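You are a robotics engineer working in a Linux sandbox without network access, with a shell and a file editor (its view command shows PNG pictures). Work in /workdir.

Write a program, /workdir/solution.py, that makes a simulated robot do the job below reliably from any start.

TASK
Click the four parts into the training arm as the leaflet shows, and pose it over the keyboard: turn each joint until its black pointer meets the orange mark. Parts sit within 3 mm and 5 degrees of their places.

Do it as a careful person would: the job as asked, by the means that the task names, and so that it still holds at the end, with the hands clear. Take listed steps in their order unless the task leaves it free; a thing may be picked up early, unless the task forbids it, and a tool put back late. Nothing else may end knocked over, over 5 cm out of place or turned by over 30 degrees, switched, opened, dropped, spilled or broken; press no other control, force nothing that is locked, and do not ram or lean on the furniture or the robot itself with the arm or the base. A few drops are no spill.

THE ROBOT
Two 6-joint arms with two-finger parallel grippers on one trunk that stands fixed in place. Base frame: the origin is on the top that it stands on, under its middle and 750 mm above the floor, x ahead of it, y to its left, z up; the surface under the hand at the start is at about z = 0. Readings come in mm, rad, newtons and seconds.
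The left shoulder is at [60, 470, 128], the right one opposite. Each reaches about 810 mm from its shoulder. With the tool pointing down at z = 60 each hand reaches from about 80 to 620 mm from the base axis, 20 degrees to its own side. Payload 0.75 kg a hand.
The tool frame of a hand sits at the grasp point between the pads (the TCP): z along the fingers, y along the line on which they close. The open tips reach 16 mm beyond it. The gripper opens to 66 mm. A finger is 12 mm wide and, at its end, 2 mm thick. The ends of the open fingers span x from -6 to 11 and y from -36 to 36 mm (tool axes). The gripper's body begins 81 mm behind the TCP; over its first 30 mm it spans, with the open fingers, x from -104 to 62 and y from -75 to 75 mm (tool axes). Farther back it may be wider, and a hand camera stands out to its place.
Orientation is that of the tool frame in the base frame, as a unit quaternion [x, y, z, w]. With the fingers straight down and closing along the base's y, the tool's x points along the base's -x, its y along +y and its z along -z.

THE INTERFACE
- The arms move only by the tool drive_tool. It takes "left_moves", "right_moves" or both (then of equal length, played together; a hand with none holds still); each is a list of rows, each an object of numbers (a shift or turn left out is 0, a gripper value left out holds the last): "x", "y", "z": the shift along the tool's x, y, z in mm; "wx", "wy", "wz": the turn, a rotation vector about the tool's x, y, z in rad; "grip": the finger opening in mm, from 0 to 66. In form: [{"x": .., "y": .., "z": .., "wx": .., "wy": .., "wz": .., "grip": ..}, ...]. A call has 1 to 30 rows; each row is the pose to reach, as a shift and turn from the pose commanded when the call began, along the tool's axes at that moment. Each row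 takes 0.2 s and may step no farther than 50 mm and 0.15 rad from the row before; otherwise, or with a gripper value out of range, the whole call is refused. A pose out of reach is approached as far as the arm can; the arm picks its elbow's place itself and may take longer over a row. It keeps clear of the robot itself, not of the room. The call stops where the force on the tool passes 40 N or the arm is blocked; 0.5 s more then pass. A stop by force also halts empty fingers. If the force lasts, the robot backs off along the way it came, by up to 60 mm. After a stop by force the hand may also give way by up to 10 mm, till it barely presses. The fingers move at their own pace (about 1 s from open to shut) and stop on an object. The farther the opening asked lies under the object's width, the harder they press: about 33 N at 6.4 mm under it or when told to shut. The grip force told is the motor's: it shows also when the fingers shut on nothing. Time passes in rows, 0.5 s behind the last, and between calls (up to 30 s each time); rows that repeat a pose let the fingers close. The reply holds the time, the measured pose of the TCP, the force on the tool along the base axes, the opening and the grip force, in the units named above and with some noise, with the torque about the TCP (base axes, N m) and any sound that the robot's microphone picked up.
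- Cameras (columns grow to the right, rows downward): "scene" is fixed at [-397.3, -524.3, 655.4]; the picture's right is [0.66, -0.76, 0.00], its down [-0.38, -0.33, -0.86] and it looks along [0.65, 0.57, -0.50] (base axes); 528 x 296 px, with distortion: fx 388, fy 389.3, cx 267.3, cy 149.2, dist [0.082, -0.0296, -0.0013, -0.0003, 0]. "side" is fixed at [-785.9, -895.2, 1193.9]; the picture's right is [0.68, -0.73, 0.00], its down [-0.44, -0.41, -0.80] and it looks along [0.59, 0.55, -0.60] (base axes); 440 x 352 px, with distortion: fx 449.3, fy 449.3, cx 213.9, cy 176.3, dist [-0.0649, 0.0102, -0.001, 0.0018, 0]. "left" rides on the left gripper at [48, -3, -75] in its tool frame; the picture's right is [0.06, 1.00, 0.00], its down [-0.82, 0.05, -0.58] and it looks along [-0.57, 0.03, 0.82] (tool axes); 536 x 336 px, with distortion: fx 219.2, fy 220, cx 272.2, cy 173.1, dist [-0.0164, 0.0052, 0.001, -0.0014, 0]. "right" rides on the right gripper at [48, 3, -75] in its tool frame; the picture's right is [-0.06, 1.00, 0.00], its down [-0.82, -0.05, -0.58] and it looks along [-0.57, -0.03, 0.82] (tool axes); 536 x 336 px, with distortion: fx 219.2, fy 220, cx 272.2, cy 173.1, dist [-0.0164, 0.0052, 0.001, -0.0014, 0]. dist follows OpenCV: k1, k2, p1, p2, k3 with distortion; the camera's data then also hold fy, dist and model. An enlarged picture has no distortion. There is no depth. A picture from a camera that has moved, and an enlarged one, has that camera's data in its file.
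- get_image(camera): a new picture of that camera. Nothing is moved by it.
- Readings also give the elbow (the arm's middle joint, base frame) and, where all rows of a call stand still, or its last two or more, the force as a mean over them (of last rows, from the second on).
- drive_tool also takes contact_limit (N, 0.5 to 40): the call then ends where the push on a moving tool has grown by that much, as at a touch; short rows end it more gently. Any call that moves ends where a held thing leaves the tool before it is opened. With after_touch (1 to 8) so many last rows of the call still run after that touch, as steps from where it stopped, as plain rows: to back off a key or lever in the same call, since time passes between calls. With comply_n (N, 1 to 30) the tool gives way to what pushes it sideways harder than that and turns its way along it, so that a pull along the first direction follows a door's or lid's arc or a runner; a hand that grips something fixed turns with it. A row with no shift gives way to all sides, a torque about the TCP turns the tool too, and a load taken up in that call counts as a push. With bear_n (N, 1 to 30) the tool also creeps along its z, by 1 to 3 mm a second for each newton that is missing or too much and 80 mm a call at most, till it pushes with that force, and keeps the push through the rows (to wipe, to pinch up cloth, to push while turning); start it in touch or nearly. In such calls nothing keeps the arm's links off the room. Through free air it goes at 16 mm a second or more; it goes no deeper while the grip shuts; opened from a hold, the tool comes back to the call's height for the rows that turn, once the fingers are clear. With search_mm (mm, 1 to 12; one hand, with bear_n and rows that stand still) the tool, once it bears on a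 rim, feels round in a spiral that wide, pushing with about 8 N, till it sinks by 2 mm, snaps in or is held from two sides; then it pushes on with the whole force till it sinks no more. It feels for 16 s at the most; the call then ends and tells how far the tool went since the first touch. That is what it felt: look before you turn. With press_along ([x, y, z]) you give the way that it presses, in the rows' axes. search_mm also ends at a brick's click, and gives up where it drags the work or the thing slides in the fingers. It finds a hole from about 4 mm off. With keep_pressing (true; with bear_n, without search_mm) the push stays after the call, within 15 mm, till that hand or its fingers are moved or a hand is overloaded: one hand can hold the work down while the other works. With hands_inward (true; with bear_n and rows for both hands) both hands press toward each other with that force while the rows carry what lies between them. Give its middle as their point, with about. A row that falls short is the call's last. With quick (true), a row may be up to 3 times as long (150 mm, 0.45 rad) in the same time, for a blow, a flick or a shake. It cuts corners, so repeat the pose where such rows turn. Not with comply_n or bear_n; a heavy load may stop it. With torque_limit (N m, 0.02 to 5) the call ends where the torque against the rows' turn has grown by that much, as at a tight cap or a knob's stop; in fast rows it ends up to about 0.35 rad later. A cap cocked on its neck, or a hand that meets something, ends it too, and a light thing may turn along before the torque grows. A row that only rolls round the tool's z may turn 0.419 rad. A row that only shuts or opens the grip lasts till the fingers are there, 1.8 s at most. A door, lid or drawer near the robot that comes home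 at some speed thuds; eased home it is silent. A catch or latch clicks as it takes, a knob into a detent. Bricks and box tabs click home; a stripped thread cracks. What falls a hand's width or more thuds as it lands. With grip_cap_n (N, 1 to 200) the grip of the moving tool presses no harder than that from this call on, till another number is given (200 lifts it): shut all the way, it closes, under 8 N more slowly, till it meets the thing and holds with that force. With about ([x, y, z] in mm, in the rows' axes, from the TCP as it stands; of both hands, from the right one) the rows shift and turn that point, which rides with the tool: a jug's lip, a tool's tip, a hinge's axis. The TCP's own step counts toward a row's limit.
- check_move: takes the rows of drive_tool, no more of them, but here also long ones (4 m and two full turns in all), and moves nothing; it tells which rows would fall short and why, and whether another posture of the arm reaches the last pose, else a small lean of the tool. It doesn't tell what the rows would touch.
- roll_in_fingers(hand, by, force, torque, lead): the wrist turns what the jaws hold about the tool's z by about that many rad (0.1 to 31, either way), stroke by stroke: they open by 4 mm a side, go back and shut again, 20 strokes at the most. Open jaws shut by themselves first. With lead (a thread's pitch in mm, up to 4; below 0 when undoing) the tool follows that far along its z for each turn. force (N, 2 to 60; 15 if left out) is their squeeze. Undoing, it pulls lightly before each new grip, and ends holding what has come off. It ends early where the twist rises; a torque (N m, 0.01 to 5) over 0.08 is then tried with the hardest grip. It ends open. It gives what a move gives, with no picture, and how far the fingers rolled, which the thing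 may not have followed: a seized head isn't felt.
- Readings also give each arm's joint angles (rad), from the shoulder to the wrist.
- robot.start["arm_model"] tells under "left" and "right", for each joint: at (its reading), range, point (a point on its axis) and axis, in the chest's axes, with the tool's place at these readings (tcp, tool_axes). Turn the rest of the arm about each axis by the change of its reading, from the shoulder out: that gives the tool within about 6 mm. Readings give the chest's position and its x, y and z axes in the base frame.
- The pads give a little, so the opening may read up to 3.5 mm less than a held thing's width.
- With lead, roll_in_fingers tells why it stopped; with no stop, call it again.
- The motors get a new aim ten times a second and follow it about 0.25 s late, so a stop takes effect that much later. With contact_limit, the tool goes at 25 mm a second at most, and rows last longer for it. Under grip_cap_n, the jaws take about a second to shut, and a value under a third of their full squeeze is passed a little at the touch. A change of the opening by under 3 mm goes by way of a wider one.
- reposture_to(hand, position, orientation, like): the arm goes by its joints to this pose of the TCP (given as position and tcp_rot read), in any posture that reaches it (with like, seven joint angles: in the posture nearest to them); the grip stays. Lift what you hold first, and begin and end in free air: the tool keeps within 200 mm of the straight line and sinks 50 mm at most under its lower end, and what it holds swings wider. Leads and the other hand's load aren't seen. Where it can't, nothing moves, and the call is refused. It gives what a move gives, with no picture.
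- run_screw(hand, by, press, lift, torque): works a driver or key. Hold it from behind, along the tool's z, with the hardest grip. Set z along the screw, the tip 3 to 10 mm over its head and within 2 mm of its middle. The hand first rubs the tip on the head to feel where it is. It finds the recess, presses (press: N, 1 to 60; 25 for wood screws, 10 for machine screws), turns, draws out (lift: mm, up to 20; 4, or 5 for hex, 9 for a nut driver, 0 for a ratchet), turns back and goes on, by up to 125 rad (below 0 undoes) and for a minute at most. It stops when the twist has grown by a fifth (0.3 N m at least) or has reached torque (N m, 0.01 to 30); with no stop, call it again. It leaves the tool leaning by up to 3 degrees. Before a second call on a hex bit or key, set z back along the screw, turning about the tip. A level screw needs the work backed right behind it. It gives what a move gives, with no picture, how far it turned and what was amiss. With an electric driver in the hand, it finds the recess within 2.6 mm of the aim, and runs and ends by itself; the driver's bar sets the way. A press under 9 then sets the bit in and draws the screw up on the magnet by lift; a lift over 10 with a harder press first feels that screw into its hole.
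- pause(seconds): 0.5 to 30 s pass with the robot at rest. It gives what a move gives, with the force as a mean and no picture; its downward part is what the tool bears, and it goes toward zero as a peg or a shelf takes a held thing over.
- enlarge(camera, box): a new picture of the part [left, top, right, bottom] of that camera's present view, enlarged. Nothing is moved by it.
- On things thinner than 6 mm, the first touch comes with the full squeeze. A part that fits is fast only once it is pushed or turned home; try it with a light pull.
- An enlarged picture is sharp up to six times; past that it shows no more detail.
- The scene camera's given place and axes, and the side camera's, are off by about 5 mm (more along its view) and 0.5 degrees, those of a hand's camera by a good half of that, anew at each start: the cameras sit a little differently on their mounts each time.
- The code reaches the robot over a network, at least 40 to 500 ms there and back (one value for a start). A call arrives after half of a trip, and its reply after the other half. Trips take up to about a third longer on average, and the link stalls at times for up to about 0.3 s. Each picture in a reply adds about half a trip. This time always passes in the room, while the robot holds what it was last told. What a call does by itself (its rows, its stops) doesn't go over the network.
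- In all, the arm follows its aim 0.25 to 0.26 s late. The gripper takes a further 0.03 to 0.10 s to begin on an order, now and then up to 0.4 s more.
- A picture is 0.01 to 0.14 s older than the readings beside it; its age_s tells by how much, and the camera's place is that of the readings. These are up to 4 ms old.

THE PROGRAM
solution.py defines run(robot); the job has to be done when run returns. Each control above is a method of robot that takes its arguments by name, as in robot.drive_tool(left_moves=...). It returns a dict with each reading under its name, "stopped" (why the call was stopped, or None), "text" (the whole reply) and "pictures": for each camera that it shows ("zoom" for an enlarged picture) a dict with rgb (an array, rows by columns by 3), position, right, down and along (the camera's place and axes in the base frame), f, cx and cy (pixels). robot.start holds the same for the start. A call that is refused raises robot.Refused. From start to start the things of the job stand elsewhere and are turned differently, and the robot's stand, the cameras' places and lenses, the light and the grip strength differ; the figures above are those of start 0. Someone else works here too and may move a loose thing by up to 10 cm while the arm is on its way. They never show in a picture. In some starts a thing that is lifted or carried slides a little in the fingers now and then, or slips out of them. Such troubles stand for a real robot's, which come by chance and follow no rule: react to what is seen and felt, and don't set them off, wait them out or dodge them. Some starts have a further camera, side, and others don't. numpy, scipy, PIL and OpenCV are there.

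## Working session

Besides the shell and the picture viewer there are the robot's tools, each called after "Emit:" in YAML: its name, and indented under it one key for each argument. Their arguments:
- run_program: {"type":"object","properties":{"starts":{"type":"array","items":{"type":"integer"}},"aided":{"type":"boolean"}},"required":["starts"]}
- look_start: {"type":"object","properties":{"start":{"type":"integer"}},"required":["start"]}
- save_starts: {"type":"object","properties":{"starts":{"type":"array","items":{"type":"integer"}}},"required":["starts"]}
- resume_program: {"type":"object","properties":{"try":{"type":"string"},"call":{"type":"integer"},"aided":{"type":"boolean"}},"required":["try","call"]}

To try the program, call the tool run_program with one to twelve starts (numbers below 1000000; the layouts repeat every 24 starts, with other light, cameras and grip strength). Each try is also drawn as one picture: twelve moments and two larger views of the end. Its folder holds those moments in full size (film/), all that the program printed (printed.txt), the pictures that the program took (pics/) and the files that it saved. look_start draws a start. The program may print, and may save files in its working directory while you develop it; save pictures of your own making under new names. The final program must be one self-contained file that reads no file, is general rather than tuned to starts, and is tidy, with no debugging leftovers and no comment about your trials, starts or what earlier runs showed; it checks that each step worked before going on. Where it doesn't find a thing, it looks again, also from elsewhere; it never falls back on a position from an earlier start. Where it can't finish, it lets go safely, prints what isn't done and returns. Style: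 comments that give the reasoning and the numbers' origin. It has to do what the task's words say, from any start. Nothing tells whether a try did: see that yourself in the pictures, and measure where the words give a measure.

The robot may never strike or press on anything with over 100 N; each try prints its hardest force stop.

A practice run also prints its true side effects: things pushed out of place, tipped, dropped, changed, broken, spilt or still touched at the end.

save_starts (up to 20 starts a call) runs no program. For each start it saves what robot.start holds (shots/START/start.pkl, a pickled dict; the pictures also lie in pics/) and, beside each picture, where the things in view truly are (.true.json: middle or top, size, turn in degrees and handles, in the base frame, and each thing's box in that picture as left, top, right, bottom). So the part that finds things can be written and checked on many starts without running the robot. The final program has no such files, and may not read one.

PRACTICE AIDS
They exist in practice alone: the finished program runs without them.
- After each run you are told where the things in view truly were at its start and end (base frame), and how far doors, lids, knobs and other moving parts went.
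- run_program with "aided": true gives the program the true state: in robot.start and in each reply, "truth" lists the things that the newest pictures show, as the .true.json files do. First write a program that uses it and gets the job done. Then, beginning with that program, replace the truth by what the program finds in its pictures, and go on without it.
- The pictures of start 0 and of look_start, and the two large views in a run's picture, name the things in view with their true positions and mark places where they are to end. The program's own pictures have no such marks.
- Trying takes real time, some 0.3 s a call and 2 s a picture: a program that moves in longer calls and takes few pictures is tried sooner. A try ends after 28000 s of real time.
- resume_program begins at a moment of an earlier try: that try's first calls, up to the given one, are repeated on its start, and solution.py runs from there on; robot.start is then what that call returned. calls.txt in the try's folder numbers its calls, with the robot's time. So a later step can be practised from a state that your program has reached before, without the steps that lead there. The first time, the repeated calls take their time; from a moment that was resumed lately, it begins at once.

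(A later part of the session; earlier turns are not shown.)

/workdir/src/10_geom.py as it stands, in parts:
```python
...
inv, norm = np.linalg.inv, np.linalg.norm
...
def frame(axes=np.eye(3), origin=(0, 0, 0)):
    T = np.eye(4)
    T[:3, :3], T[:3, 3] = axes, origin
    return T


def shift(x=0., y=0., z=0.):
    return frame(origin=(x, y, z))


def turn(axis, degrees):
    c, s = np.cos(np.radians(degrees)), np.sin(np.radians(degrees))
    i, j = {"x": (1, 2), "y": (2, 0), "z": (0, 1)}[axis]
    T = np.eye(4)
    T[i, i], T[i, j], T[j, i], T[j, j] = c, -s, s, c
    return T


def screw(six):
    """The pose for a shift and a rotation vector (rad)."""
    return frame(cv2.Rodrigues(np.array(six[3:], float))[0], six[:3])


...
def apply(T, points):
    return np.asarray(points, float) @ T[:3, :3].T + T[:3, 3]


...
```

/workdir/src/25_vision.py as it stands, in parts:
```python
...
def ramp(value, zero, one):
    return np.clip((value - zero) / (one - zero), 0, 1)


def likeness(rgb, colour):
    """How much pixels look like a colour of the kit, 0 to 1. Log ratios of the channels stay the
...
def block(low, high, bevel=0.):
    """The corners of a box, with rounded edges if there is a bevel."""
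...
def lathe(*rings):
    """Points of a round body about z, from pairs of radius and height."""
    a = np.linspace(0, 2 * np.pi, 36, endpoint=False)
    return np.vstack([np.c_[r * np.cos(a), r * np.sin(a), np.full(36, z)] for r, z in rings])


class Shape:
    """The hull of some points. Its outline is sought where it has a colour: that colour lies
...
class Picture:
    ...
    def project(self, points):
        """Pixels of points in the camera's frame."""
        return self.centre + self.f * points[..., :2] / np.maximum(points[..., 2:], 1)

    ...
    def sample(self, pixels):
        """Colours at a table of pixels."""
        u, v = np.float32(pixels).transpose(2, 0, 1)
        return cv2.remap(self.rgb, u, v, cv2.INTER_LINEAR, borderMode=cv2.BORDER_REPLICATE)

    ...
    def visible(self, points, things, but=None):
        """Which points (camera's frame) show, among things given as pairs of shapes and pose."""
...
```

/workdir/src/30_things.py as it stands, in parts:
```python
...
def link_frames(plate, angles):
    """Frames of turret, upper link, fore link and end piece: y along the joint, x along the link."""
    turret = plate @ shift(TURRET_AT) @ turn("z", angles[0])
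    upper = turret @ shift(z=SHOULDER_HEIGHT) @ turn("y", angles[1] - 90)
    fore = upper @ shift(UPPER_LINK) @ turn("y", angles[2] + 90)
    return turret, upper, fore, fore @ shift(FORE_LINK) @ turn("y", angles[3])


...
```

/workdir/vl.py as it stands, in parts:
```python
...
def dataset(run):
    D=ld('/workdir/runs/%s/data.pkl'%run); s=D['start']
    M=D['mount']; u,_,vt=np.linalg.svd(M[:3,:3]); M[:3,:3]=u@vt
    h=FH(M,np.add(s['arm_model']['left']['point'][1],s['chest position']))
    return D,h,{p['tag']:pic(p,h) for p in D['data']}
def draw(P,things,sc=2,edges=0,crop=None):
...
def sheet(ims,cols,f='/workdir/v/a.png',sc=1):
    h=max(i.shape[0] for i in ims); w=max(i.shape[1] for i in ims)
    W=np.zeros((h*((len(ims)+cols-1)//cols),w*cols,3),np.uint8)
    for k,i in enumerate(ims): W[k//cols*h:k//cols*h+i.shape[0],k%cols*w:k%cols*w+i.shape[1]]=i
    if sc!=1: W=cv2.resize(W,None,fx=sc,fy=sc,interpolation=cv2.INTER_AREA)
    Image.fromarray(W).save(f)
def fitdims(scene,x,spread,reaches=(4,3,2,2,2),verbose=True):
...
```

View /workdir/v/a.png

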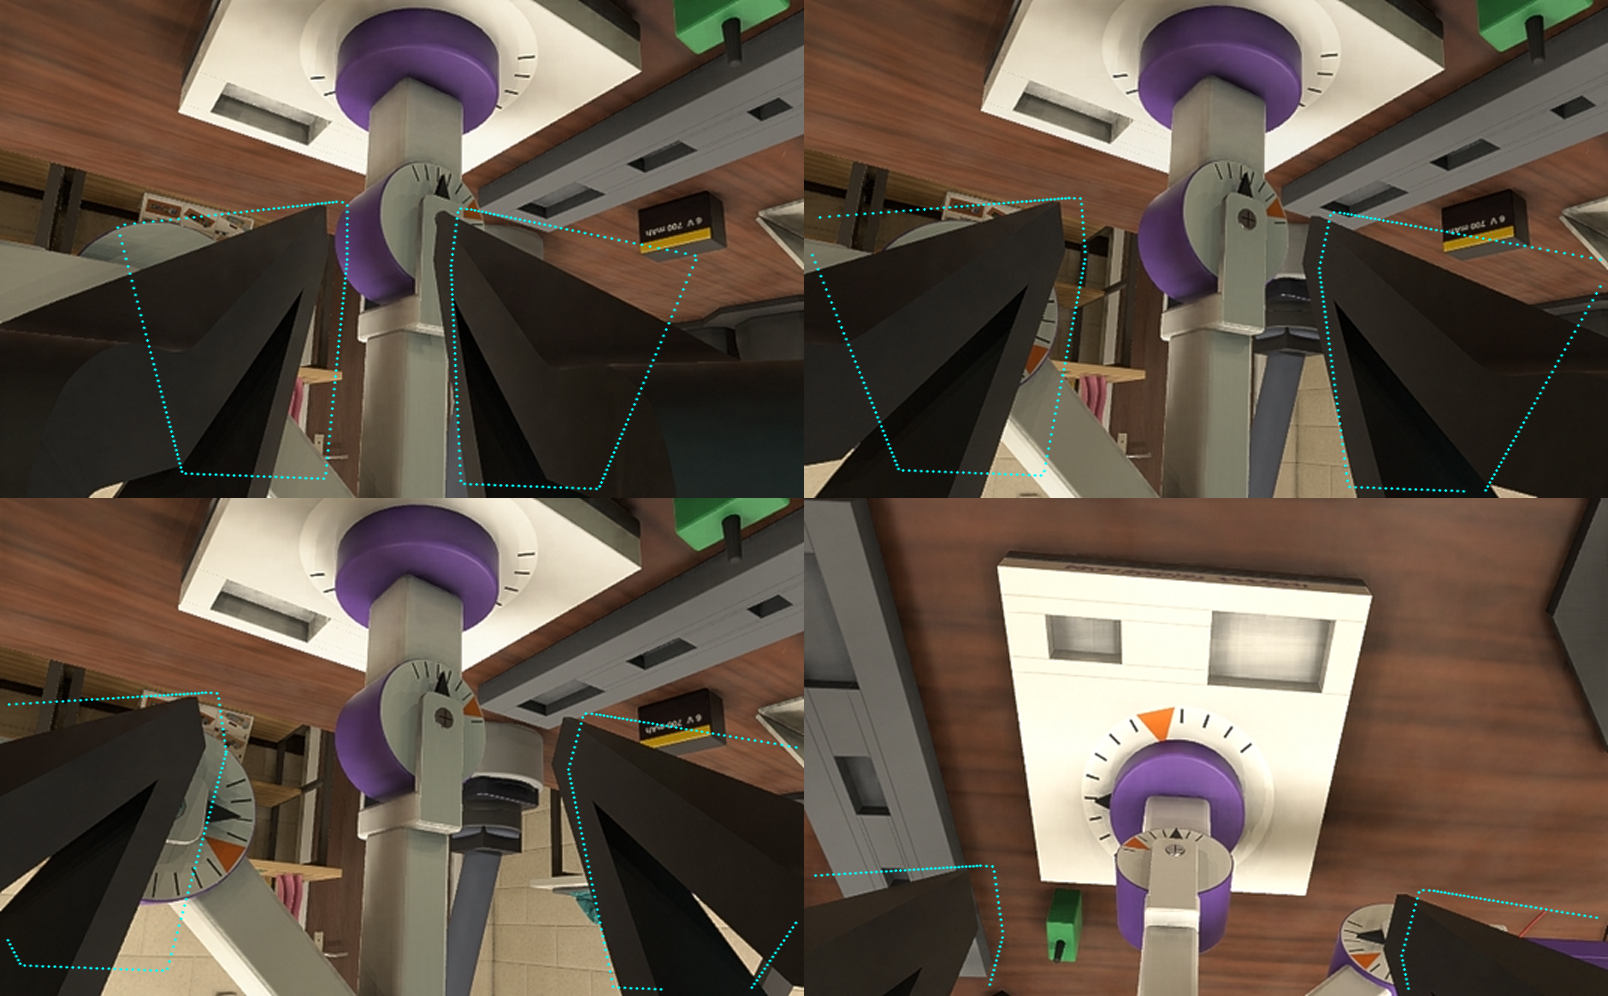

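```bash
cd /workdir && cat > b2.py <<'EOF'
from vl import *
def fingers(o,p,colour='black'):
    th,g0,g1,h0,gt=p; L=36
    return [Shape([(x,s*(o/2+y),z) for x,y,z in [(-6,0,16),(6,0,16),(-6,th,16),(6,th,16),(-6-g0*L,0,16-L),(6+g1*L,0,16-L),(-6-h0*L,th+gt*L,16-L),(6+h0*L,th+gt*L,16-L)]],colour) for s in (-1,1)]
def rect(cx,cy,a,b,z): return block((cx-a/2,cy-b/2,z),(cx+a/2,cy+b/2,z))[::2]
def plate(d):
    return [Shape(rect(0,0,150,150,26),'white'),Shape(rect(*d[:4],26),'white',True),Shape(rect(*d[4:8],26),'white',True)]
X90=turn('x',90)
def drum(r,hw,b=1):
    return [Shape(apply(X90,lathe((r-b,-hw),(r,b-hw),(r,hw-b),(r-b,hw))),'purple')]
def armshapes(d):
    r,hw,tr,th,e0,e1,ew,eh=d
    fork=lambda: [Shape(block((-8,s*18.5-2,-8),(30,s*18.5+2,8))) for s in (-1,1)]+[Shape(block((27,-20.5,-13),(38,20.5,13)))]
    turret=[Shape(lathe((tr,26),(tr,th-1),(tr-1,th)),'purple'),Shape(block((-14,-14,42),(14,14,80))),Shape(apply(shift(z=100),drum(r,hw)[0].points),'purple')]
    upper=fork()+[Shape(block((38,-14,-14),(108,14,14))),Shape(apply(shift(130),drum(r,hw)[0].points),'purple')]
    fore=fork()+[Shape(block((38,-12,-12),(98,12,12))),Shape(apply(shift(120),drum(r,hw)[0].points),'purple')]
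    end=fork()+[Shape(block((e0,-ew,-eh),(e1,ew,eh),1.5),'purple')]
    return turret,upper,fore,end
if __name__=='__main__':
  for run in ('020_start0','020_start9','020_start14','020_start21'):
    D,h,P=dataset(run)
    a0=np.array([90,D['truth']['training arm shoulder']['now'] if 'training arm shoulder' in D['truth'] else 0,45,D['truth']['training arm wrist']['now']]); print(run,a0,D['y0'],sorted(P))
    h.joints=None
EOF
python b2.py
```

```text
020_start0 [ 90.   0.  45. -45.] 210.0 ['bat0', 'bat1', 'f20', 'f45', 'f66', 'p0', 'p1', 'p2', 'p3', 'p4', 'p5', 'p6', 'p7', 'q0', 'q1', 'q2', 'q3', 'q4', 'q5', 'q6', 'q7', 'rad0', 'rad1', 's0', 's1', 's2', 's3', 's4', 's5', 'sig0', 'sig1', 'sty0', 'sty1']
020_start9 [ 90.    2.5  45.  -39.2] 260.0 ['bat0', 'bat1', 'f20', 'f45', 'f66', 'p0', 'p1', 'p2', 'p3', 'p4', 'p5', 'p6', 'p7', 'q0', 'q1', 'q2', 'q3', 'q4', 'q5', 'q6', 'q7', 'rad0', 's0', 's1', 's2', 's3', 's4', 's5', 'sig0', 'sig1', 'sty0', 'sty1']
020_start14 [ 90.   0.  45. -45.] 210.0 ['bat0', 'f20', 'f45', 'f66', 'p0', 'p1', 'p2', 'p3', 'p4', 'p5', 'p6', 'p7', 'q0', 'q1', 'q2', 'q3', 'q4', 'q5', 'q6', 'q7', 'rad0', 's0', 's1', 's2', 's3', 's4', 's5', 'sig0', 'sig1', 'sty0', 'sty1']
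020_start21 [ 90.   0.  45. -45.] 210.0 ['bat0', 'bat1', 'f20', 'f45', 'f66', 'p0', 'p1', 'p2', 'p3', 'p4', 'p5', 'p6', 'p7', 'q0', 'q1', 'q2', 'q3', 'q4', 'q5', 'q6', 'q7', 'rad0', 'rad1', 's0', 's1', 's2', 's3', 's4', 's5', 'sig0', 'sig1', 'sty0', 'sty1']
```

```bash
cd /workdir && cat > b3.py <<'EOF'
from b2 import *
import time
FD=[2,.35,.35,0.1,.47]; PD=[-50.5,36.2,29.2,51.2,-50.5,-42.6,17.2,31.2]; AD=[24,15,32,42,38,97,14,10]
PL=plate(PD); AS=armshapes(AD)
def spot_plate(P):
    xs,ys=np.arange(-60,460,3.),np.arange(-100,520,3.)
    G=np.stack(np.meshgrid(xs,ys,26.,indexing='ij'),-1)[:,:,0]
    seen=apply(inv(P.camera),G); px=P.project(seen)
    ok=P.visible(seen.reshape(-1,3),[(fingers(P.opening,FD,None),inv(P.hand.mount))]).reshape(seen.shape[:2])
    w=likeness(P.sample(px),'white'); w=np.float32((ramp(w/np.percentile(w[ok],98),.35,.6)-.4)*ok)
    k=np.stack(np.meshgrid(*[np.arange(-120,121,3.)]*2,0,indexing='ij'),-1)[:,:,0]
    best=(-1e9,)
    for yaw in range(-30,31,3):
        l=apply(turn('z',-yaw),k); d=np.abs(l[...,:2]).max(-1)
        T=np.float32(((d<72)&(np.hypot(l[...,0]-22,l[...,1])>35))*1.-((d>78)&(d<100)))
        s=cv2.filter2D(w,-1,T,borderType=cv2.BORDER_CONSTANT); i,j=np.unravel_index(s.argmax(),s.shape)
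        best=max(best,(s.max()/np.abs(T).sum(),xs[i],ys[j],yaw))
    return best
def calib(h,pics,x,a,reaches,withf=True):
    def scene(x):
        h.offsets=x[:6]; h.mount=h.nominal@screw(x[6:12]); W=shift(*x[12:14])@turn('z',x[14])
        F=link_frames(W,a); out=[]
        for P in pics:
            C=inv(P.camera)
            out.append((P,[(PL,C@W),(P.fing,inv(h.mount))]+[(s,C@f) for s,f in zip(AS0,F)]))
        return out
    sp=np.r_[[.03]*6,3,3,3,.006,.006,.006,50,50,10]
    x,sh=fit(scene,x,sp,reaches,np.r_[np.zeros(12),x[12:]]); scene(x)
    return x,sh,scene
AS0=[[Shape(s.points) for s in b] for b in AS]
if __name__=='__main__':
  res={}
  for run in ('020_start0','020_start9','020_start14','020_start21'):
    D,h,P=dataset(run)
    a0=np.array([90,D['truth']['training arm shoulder']['now'] if 'training arm shoulder' in D['truth'] else 0,45,D['truth']['training arm wrist']['now']])
    for t in ('s0','q0','p0','q3'): print(t,spot_plate(P[t]))
    b=spot_plate(P['q0']); x=np.r_[np.zeros(12),b[1:]]
    for p in P.values(): p.fing=fingers(p.opening,FD,None)
    pics=[]
    for t in ('q0','p0','p5','p2','p4','p1','p3','p6','p7'):
        pics.append(P[t]); t0=time.time()
        x,sh,scene=calib(h,pics,x,a0,(24,16,8,4,2,2))
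        print(t,'%.2f %.1fs'%(sh,time.time()-t0),np.degrees(x[:6]),x[6:9],np.degrees(x[9:12]),x[12:])
    res[run]=x,a0
    if run=='020_start9': sheet([draw(p,th,1) for p,th in scene(x)],3)
  pickle.dump(res,open('cal.pkl','wb'))
EOF
python b3.py
```

```text
s0 (np.float32(0.30123398), np.float64(174.0), np.float64(209.0), 0)
q0 (np.float32(0.43642482), np.float64(177.0), np.float64(197.0), 0)
p0 (np.float32(0.43274048), np.float64(177.0), np.float64(197.0), 0)
q3 (np.float32(0.35127538), np.float64(168.0), np.float64(212.0), -3)
q0 1.00 0.2s [ 0.03  0.28  0.17 -0.39  0.65  0.13] [-0.03  0.21 -0.18] [0.01 0.02 0.02] [171.71 204.84  -0.78]
p0 1.00 0.3s [-0.    0.24  0.14 -0.43  0.82  0.17] [-0.    0.29 -0.28] [0.01 0.02 0.02] [171.67 206.15  -0.83]
p5 0.95 0.5s [-0.01 -0.68  0.86  0.16  1.36  0.78] [ 3.64 -1.29 -1.04] [0.44 0.14 0.09] [171.93 217.69  -1.3 ]
p2 0.99 0.6s [ 0.01  0.09  0.93 -0.44  0.1  -0.52] [ 3.23  0.02 -6.3 ] [0.14 0.22 0.09] [166.49 210.49  -0.18]
p4 0.98 0.8s [ 0.02  0.6   0.52 -0.83  0.28 -0.21] [ 4.3   0.23 -6.14] [ 0.01  0.02 -0.05] [164.46 209.47  -0.54]
p1 0.98 0.9s [-0.02 -0.11  0.93 -0.85  0.11 -1.03] [ 2.53 -0.45 -5.62] [0.07 0.24 0.08] [163.73 209.78   0.28]
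p3 0.97 1.0s [-0.01 -0.1   0.98 -0.8   0.05 -1.24] [ 2.53  0.72 -5.48] [0.28 0.23 0.07] [164.18 209.79   0.55]
p6 0.98 1.2s [ 0.01  0.    0.87 -0.8   0.15 -0.81] [ 3.21 -0.31 -5.65] [0.09 0.15 0.02] [164.19 209.87   0.09]
p7 0.97 1.1s [-0.   -0.28  0.81 -0.75  0.32 -0.08] [ 4.22 -2.58 -4.96] [-0.1   0.05 -0.03] [164.32 210.29  -0.65]
s0 (np.float32(0.3794058), np.float64(162.0), np.float64(251.0), 0)
q0 (np.float32(0.38403073), np.float64(150.0), np.float64(257.0), -3)
p0 (np.float32(0.37353), np.float64(150.0), np.float64(257.0), -3)
q3 (np.float32(0.3335452), np.float64(165.0), np.float64(248.0), -3)
q0 1.00 0.2s [-0.08 -0.14 -0.42  1.4   0.42  0.13] [-0.01  0.36 -0.39] [-0.06  0.01  0.01] [162.51 257.88  -2.29]
p0 1.00 0.5s [-0.02 -0.14 -0.43  1.62  0.46  0.12] [-0.01  0.41 -0.38] [-0.07  0.01  0.01] [164.81 258.6   -2.19]
p5 0.96 0.7s [-0.05 -0.89  0.41  1.79  0.88 -0.08] [1.78 4.31 1.88] [-0.04 -0.   -0.03] [170.09 268.42  -1.85]
p2 0.99 0.5s [-0.07  0.34 -0.67  2.07  1.02 -2.71] [-0.67  3.32  2.7 ] [ 0.25  0.04 -0.1 ] [170.47 262.31   0.82]
p4 0.96 0.6s [ 0.01  1.07 -1.3   1.72  1.31 -2.58] [0.67 3.67 3.7 ] [ 0.21 -0.25 -0.31] [169.11 261.08   0.69]
p1 0.99 0.7s [-0.02  0.19 -0.49  2.14  0.85 -2.8 ] [-0.86  3.41  2.37] [ 0.24  0.1  -0.05] [171.01 262.25   1.01]
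p3 0.99 1.0s [ 0.    0.35 -0.5   2.14  0.85 -2.87] [-0.76  4.01  2.07] [ 0.27  0.07 -0.08] [171.08 262.47   1.06]
p6 0.98 1.2s [ 0.01  0.34 -0.48  2.14  0.85 -2.58] [-0.53  4.7   2.25] [ 0.41  0.05 -0.08] [171.08 262.6    0.79]
p7 0.98 1.1s [ 0.01  0.33 -0.42  2.15  0.77 -2.64] [-0.9   4.91  2.2 ] [ 0.42  0.11 -0.04] [171.12 262.48   0.84]
s0 (np.float32(0.27344677), np.float64(162.0), np.float64(185.0), 0)
q0 (np.float32(0.39258876), np.float64(150.0), np.float64(215.0), 0)
p0 (np.float32(0.37876734), np.float64(150.0), np.float64(215.0), 0)
q3 (np.float32(0.34827936), np.float64(150.0), np.float64(197.0), 0)
q0 1.00 0.1s [-0.18 -0.39 -0.65  2.39  1.02  0.32] [-0.02  0.73 -0.75] [-0.11  0.02  0.03] [172.71 216.62   1.85]
p0 1.00 0.3s [-0.04 -0.34 -0.64  2.89  1.3   0.34] [-0.03  0.9  -0.8 ] [-0.13  0.03  0.04] [177.8  219.98   2.09]
p5 0.96 0.4s [ 0.04 -0.76 -0.03  3.69  1.26  2.01] [ 0.53 -0.73 -3.85] [ 0.44 -0.05  0.06] [177.96 223.12   0.55]
p2 1.00 0.7s [ 0.02  0.14 -0.46  3.37  0.54  1.23] [ 0.98 -0.3  -6.61] [ 0.3  -0.14 -0.05] [174.36 215.62   1.09]
p4 0.96 0.9s [ 0.02  0.52 -0.72  3.08  0.55  1.57] [ 2.41  0.64 -6.53] [ 0.29 -0.36 -0.21] [172.82 214.31   0.66]
p1 0.97 1.0s [-0.03  0.52 -0.76  3.14  0.69  0.88] [ 0.96 -0.1  -6.81] [ 0.21 -0.18 -0.1 ] [172.75 215.     1.44]
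p3 0.95 0.8s [ 0.    0.3  -0.48  3.36  0.49  1.19] [ 1.05  0.44 -6.81] [ 0.33 -0.15 -0.06] [174.26 215.36   1.12]
p6 0.97 0.7s [-0.01  0.12 -0.17  3.48  0.19  0.68] [-0.35 -0.92 -7.76] [-0.01  0.08  0.1 ] [175.07 215.04   1.64]
p7 0.98 0.8s [ 0.01 -0.09 -0.06  3.54  0.1   0.88] [-0.29 -1.53 -7.46] [-0.04  0.11  0.12] [175.55 215.05   1.49]
s0 (np.float32(0.3163384), np.float64(171.0), np.float64(224.0), 6)
q0 (np.float32(0.45822147), np.float64(180.0), np.float64(236.0), 0)
p0 (np.float32(0.4368706), np.float64(180.0), np.float64(236.0), 3)
q3 (np.float32(0.35858375), np.float64(165.0), np.float64(221.0), 3)
q0 0.98 0.1s [-0.07 -0.45 -0.3  -0.53 -0.85 -0.09] [ 0.05 -0.22  0.24] [ 0.03 -0.03 -0.02] [175.43 225.06   4.02]
p0 0.99 0.2s [-0.01 -0.5  -0.39 -0.4  -1.07 -0.22] [ 0.03 -0.3   0.28] [ 0.02 -0.03 -0.03] [177.18 223.24   4.26]
p5 0.95 0.4s [ 0.06 -0.32 -0.21  0.06 -1.5   2.44] [-1.96  1.8   1.54] [ 0.22 -0.11  0.07] [183.45 217.7    1.52]
p2 0.99 0.6s [ 0.05  0.28 -0.34 -0.48 -2.74  2.22] [-3.62  2.46 -1.22] [0.05 0.17 0.27] [178.53 208.59   1.56]
p4 0.97 0.6s [-0.02  0.13 -0.3  -0.31 -2.59  1.65] [-4.97  1.71 -0.94] [0.08 0.32 0.38] [178.78 209.71   2.14]
p1 0.97 0.9s [-0.    0.19 -0.38 -0.27 -2.52  1.46] [-5.73  1.35 -0.8 ] [0.07 0.43 0.45] [179.06 210.05   2.37]
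p3 0.99 0.9s [ 0.02 -0.1  -0.    0.04 -2.77  1.98] [-4.58  2.12 -1.41] [0.21 0.33 0.39] [181.1  210.4    1.85]
p6 0.99 1.3s [ 0.06 -0.22  0.08 -0.02 -2.82  3.02] [-2.94  2.73 -0.98] [0.36 0.14 0.29] [181.21 210.18   0.78]
p7 0.98 1.4s [ 0.04 -0.08 -0.08 -0.08 -2.71  3.13] [-2.55  2.31 -0.84] [0.3  0.07 0.24] [180.76 209.99   0.64]
```

View /workdir/v/a.png

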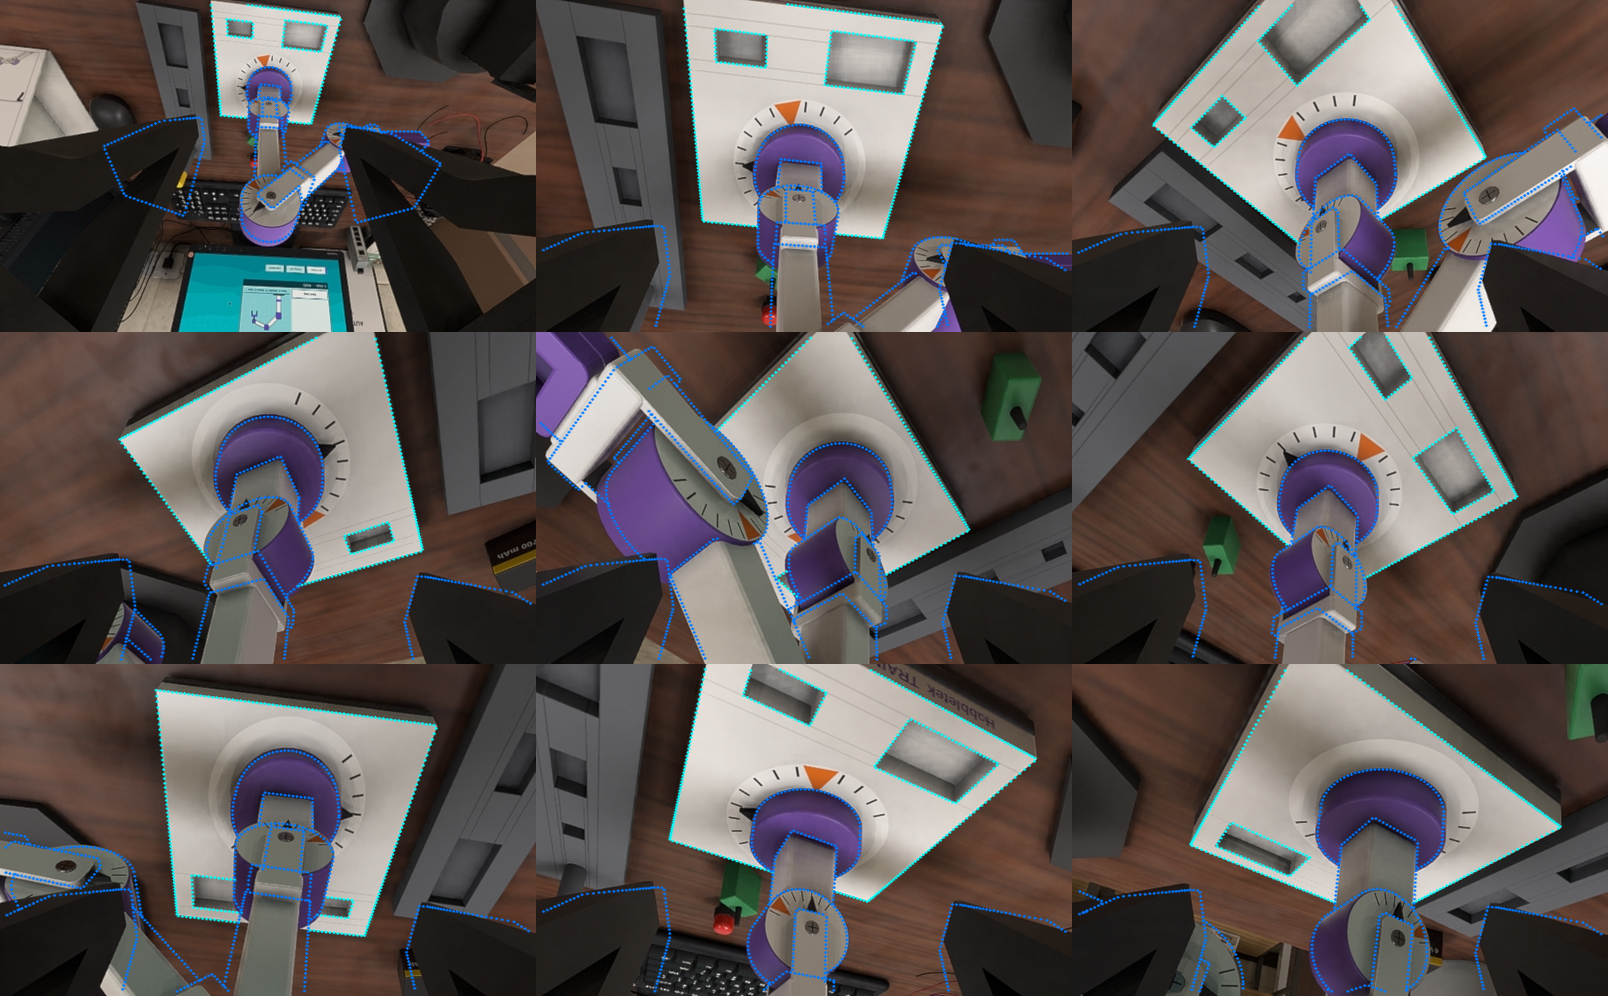

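```bash
cd /workdir && cat > b4.py <<'EOF'
from b3 import *
cal=ld('cal.pkl')
S=[dataset(r) for r in cal]
# fingers: shared dims, per-start mount
tags=('f20','f45','f66','p0','p1','p2','p5','s0','s4')
def scene(x):
    out=[]
    for k,(D,h,P) in enumerate(S):
        M=h.nominal@screw(x[5+6*k:11+6*k])
        for t in tags: out.append((P[t],[(fingers(P[t].opening,x[:5]),inv(M))]))
    return out
x=np.r_[FD,np.concatenate([cal[r][0][6:12] for r in cal])]
x,sd=fitdims(scene,x,np.r_[1,.1,.1,.1,.1,[4,4,4,.006,.006,.006]*4],(16,12,8,4,2,2))
print(x[:5],sd[:5])
for k,r in enumerate(cal): print(r,x[5+6*k:8+6*k],np.degrees(x[8+6*k:11+6*k]),'sd',sd[5+6*k:8+6*k],'plate:',cal[r][0][6:9],np.degrees(cal[r][0][9:12]))
V=scene(x); sheet([draw(*V[i],1.5,2) for i in (0,2,10,22)],2)
EOF
python b4.py
```

```text
share 0.36 median 0.14
[-1.73  0.08  0.3   0.19  0.52] [0.08 0.   0.   0.   0.  ]
020_start0 [ 3.43  0.53 -1.66] [0.07 0.21 0.14] sd [0.33 0.33 0.24] plate: [ 4.22 -2.58 -4.96] [-0.1   0.05 -0.03]
020_start9 [-0.07  5.64  4.41] [ 0.2   0.34 -0.23] sd [0.3  0.31 0.24] plate: [-0.9   4.91  2.2 ] [ 0.42  0.11 -0.04]
020_start14 [ 0.53  1.26 -4.32] [0.03 0.25 0.02] sd [0.36 0.34 0.3 ] plate: [-0.29 -1.53 -7.46] [-0.04  0.11  0.12]
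020_start21 [-1.39  2.6   2.73] [0.21 0.26 0.02] sd [0.31 0.32 0.25] plate: [-2.55  2.31 -0.84] [0.3  0.07 0.24]
```

View /workdir/v/a.png

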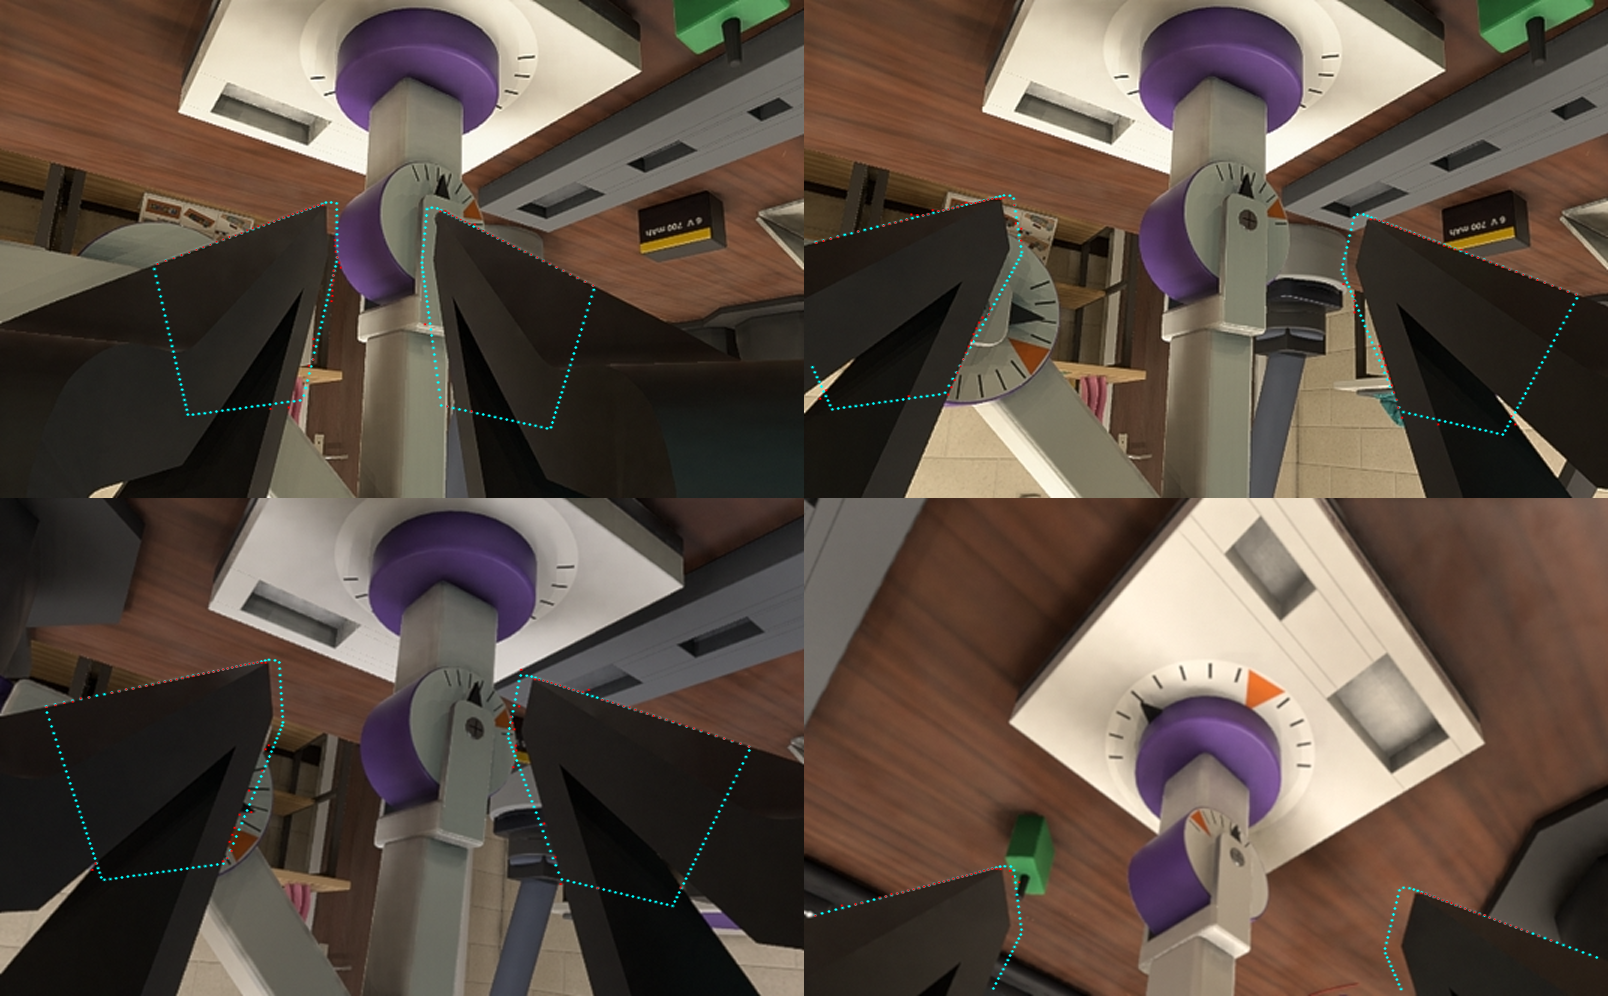

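```bash
cd /workdir && cat > b4.py <<'EOF'
from b3 import *
cal=ld('cal.pkl')
S=[dataset(r) for r in cal]
def fingers(o,p,colour='black'):
    do,g0,g1,h0,gt,w=p; th=1.
    def sec(L): return [(-w-g0*L,0,16-L),(w+g1*L,0,16-L),(-w-h0*L,th+gt*L,16-L),(w+h0*L,th+gt*L,16-L)]
    return [Shape([(x,s*(o/2+do+y),z) for x,y,z in sec(a)+sec(b)],c) for s in (-1,1) for a,b,c in ((0,36,colour),(30,70,None))]
tags=('f20','f45','f66','p0','p1','p2','p5','s0','s4')
def scene(x):
    out=[]
    for k,(D,h,P) in enumerate(S):
        M=h.nominal@screw(x[6+6*k:12+6*k])
        for t in tags: out.append((P[t],[(fingers(P[t].opening,x[:6]),inv(M))]))
    return out
m=np.array([[3.43,.53,-1.66],[-.07,5.64,4.41],[.53,1.26,-4.32],[-1.39,2.6,2.73]])
x=np.r_[0,.3,.3,.15,.47,6,np.c_[m,np.zeros((4,3))].ravel()]
x,sd=fitdims(scene,x,np.r_[.3,.1,.1,.05,.05,.3,[4,4,4,.006,.006,.006]*4],(16,12,8,4,2,2))
print(x[:6],sd[:6])
for k,r in enumerate(cal): print(r,x[6+6*k:9+6*k],np.degrees(x[9+6*k:12+6*k]),'sd',sd[6+6*k:9+6*k],'plate:',cal[r][0][6:9],np.degrees(cal[r][0][9:12]))
V=scene(x); sheet([draw(*V[i],1.5,2) for i in (0,2,10,22)],2)
EOF
python b4.py
```

```text
share 0.81 median 0.16
[0.28 0.16 0.31 0.2  0.45 5.14] [0.06 0.   0.   0.   0.01 0.03]
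020_start0 [3.33 0.37 0.11] [0.04 0.13 0.04] sd [0.26 0.32 0.2 ] plate: [ 4.22 -2.58 -4.96] [-0.1   0.05 -0.03]
020_start9 [-0.05  5.27  5.89] [-0.05  0.19 -0.34] sd [0.23 0.3  0.2 ] plate: [-0.9   4.91  2.2 ] [ 0.42  0.11 -0.04]
020_start14 [ 0.99  1.34 -3.34] [ 0.   -0.17 -0.18] sd [0.29 0.34 0.21] plate: [-0.29 -1.53 -7.46] [-0.04  0.11  0.12]
020_start21 [-0.8  2.6  3.4] [ 0.04 -0.17 -0.13] sd [0.24 0.31 0.2 ] plate: [-2.55  2.31 -0.84] [0.3  0.07 0.24]
```

View /workdir/v/a.png

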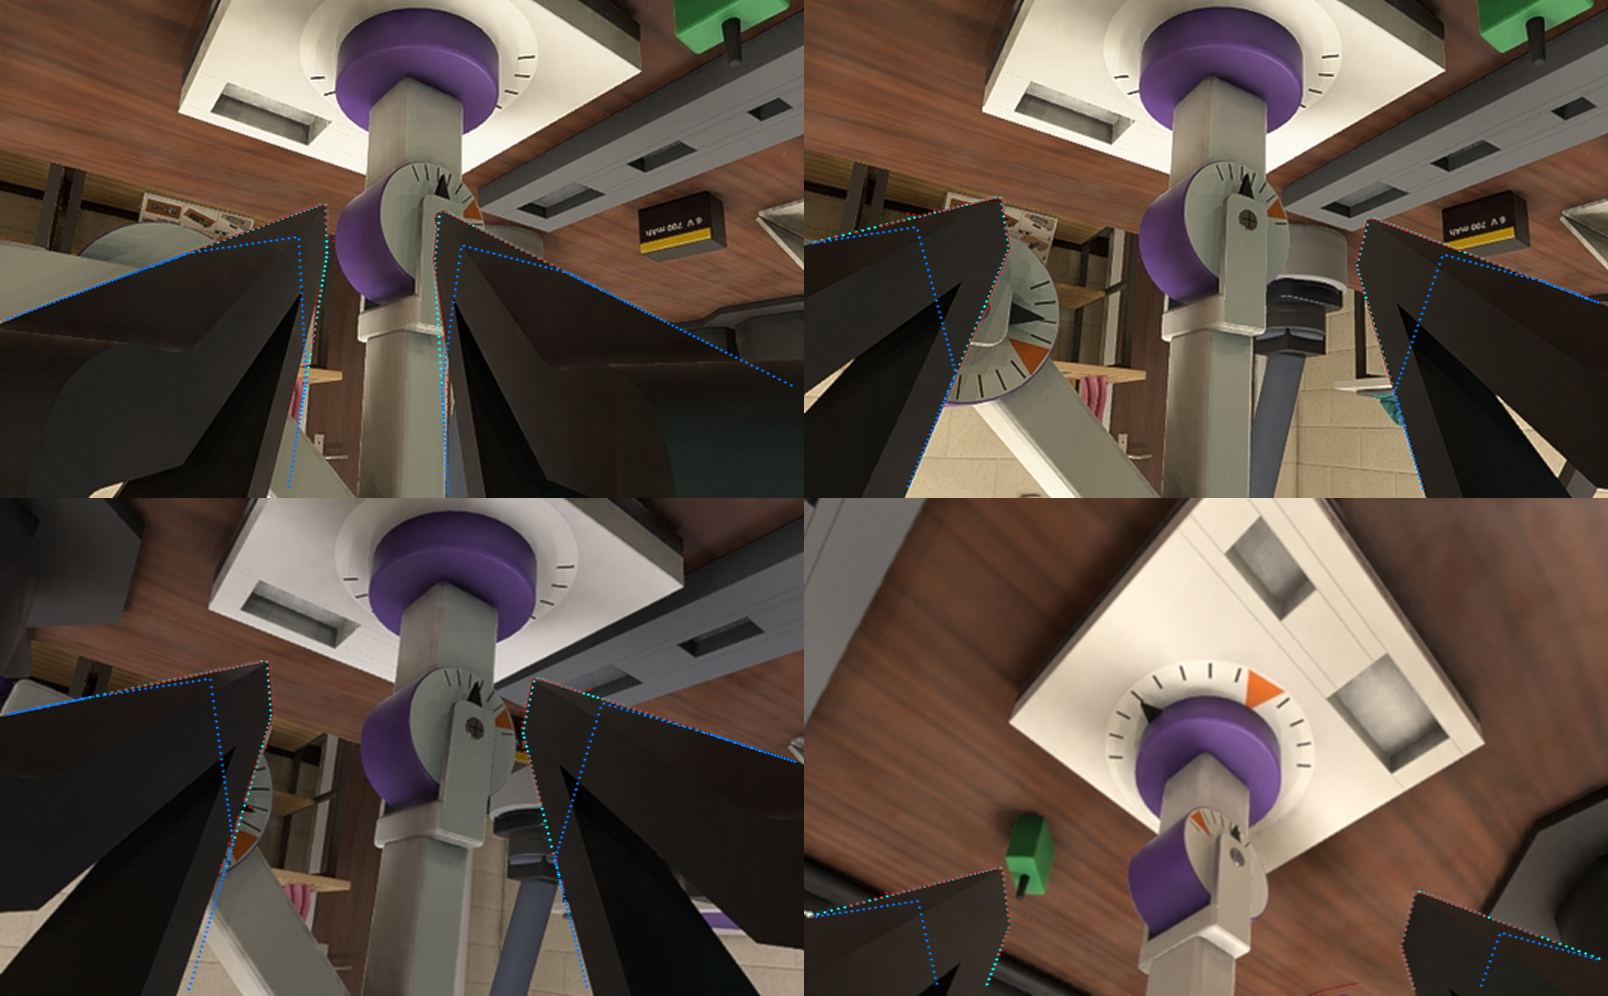

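```bash
cd /workdir && ls shots | wc -l && cat > b5.py <<'EOF'
from b3 import *
def fingers(o,p=(.28,.16,.31,.2,.45,5.14),colour='black'):
    do,g0,g1,h0,gt,w=p; th=1.
    def sec(L): return [(-w-g0*L,0,16-L),(w+g1*L,0,16-L),(-w-h0*L,th+gt*L,16-L),(w+h0*L,th+gt*L,16-L)]
    return [Shape([(x,s*(o/2+do+y),z) for x,y,z in sec(a)+sec(b)],c) for s in (-1,1) for a,b,c in ((0,36,colour),(30,70,None))]
res=[]
for f in sorted(glob.glob('shots/*/start.pkl')):
    s=ld(f)
    for hand in ('left','right'):
        p=dict(s['pictures'][hand]); 
        if not res: print({k:v for k,v in p.items() if k!='rgb'})
        K=np.array([[p['f'],0,p['cx']],[0,p['fy'],p['cy']],[0,0,1]]); K2=np.array([[2*p['f'],0,2*p['cx']],[0,2*p['f'],2*p['cy']],[0,0,1]])
        m=cv2.initUndistortRectifyMap(K,np.array(p['dist']),None,K2,(1072,672),cv2.CV_32FC1)
        p.update(rgb=cv2.remap(p['rgb'],*m,cv2.INTER_CUBIC),f=2*p['f'],cx=2*p['cx'],cy=2*p['cy'],opening=s[hand+'_grip_width'])
        p['read']=frame(Rotation.from_quat(s[hand+'_tcp_rot']).as_matrix(),s[hand+'_position'])
        M=inv(p['read'])@frame(np.c_[p['right'],p['down'],p['along']],p['position']); u,_,vt=np.linalg.svd(M[:3,:3]); M[:3,:3]=u@vt
        h=FH(M,(60,470 if hand=='left' else -470,128)); P=pic(p,h); F=fingers(P.opening)
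        x,sh=fit(lambda x:[(P,[(F,inv(shift(*x[:3])@M@screw(np.r_[0,0,0,x[3:]])))])],np.zeros(6),[6,6,6,.004,.004,.004],(40,30,20,12,6,3,3))
        res.append(np.r_[x[:3],sh,M[:3,3]])
res=np.array(res); ok=res[:,3]>.55
print(np.sort(res[:,3])); print(ok.sum(),res[ok].mean(0),res[ok].std(0)); print(res[ok&(np.arange(len(res))%2==0)].mean(0),res[ok&(np.arange(len(res))%2==1)].mean(0))
EOF
python b5.py
```

```text
23
{'position': array([274.5, 316. , 347. ]), 'right': array([-0.06,  1.  ,  0.01]), 'down': array([0.83, 0.04, 0.56]), 'along': array([ 0.56,  0.04, -0.83]), 'f': 219.2, 'cx': 272.2, 'cy': 173.1, 'fy': 220.0, 'dist': array([-0.02,  0.01,  0.  , -0.  ,  0.  ]), 'model': 'radial', 'age_s': 0.124}
[0.23 0.29 0.33 0.34 0.35 0.36 0.37 0.39 0.4  0.4  0.43 0.44 0.45 0.45 0.46 0.47 0.47 0.48 0.49 0.49 0.5  0.54 0.55 0.56 0.57 0.59 0.59 0.6  0.61 0.63 0.64 0.64 0.65
 0.66 0.66 0.66 0.68 0.71 0.72 0.74 0.74 0.75 0.76 0.77 0.83 0.84]
24 [ -2.34   0.17  -1.38   0.67  47.41  -0.41 -75.45] [2.88 2.06 3.71 0.08 0.5  2.88 0.59]
[ -2.99   0.53  -0.77   0.63  47.53  -2.83 -75.77] [ -1.43  -0.33  -2.23   0.73  47.26   2.97 -75.01]
```

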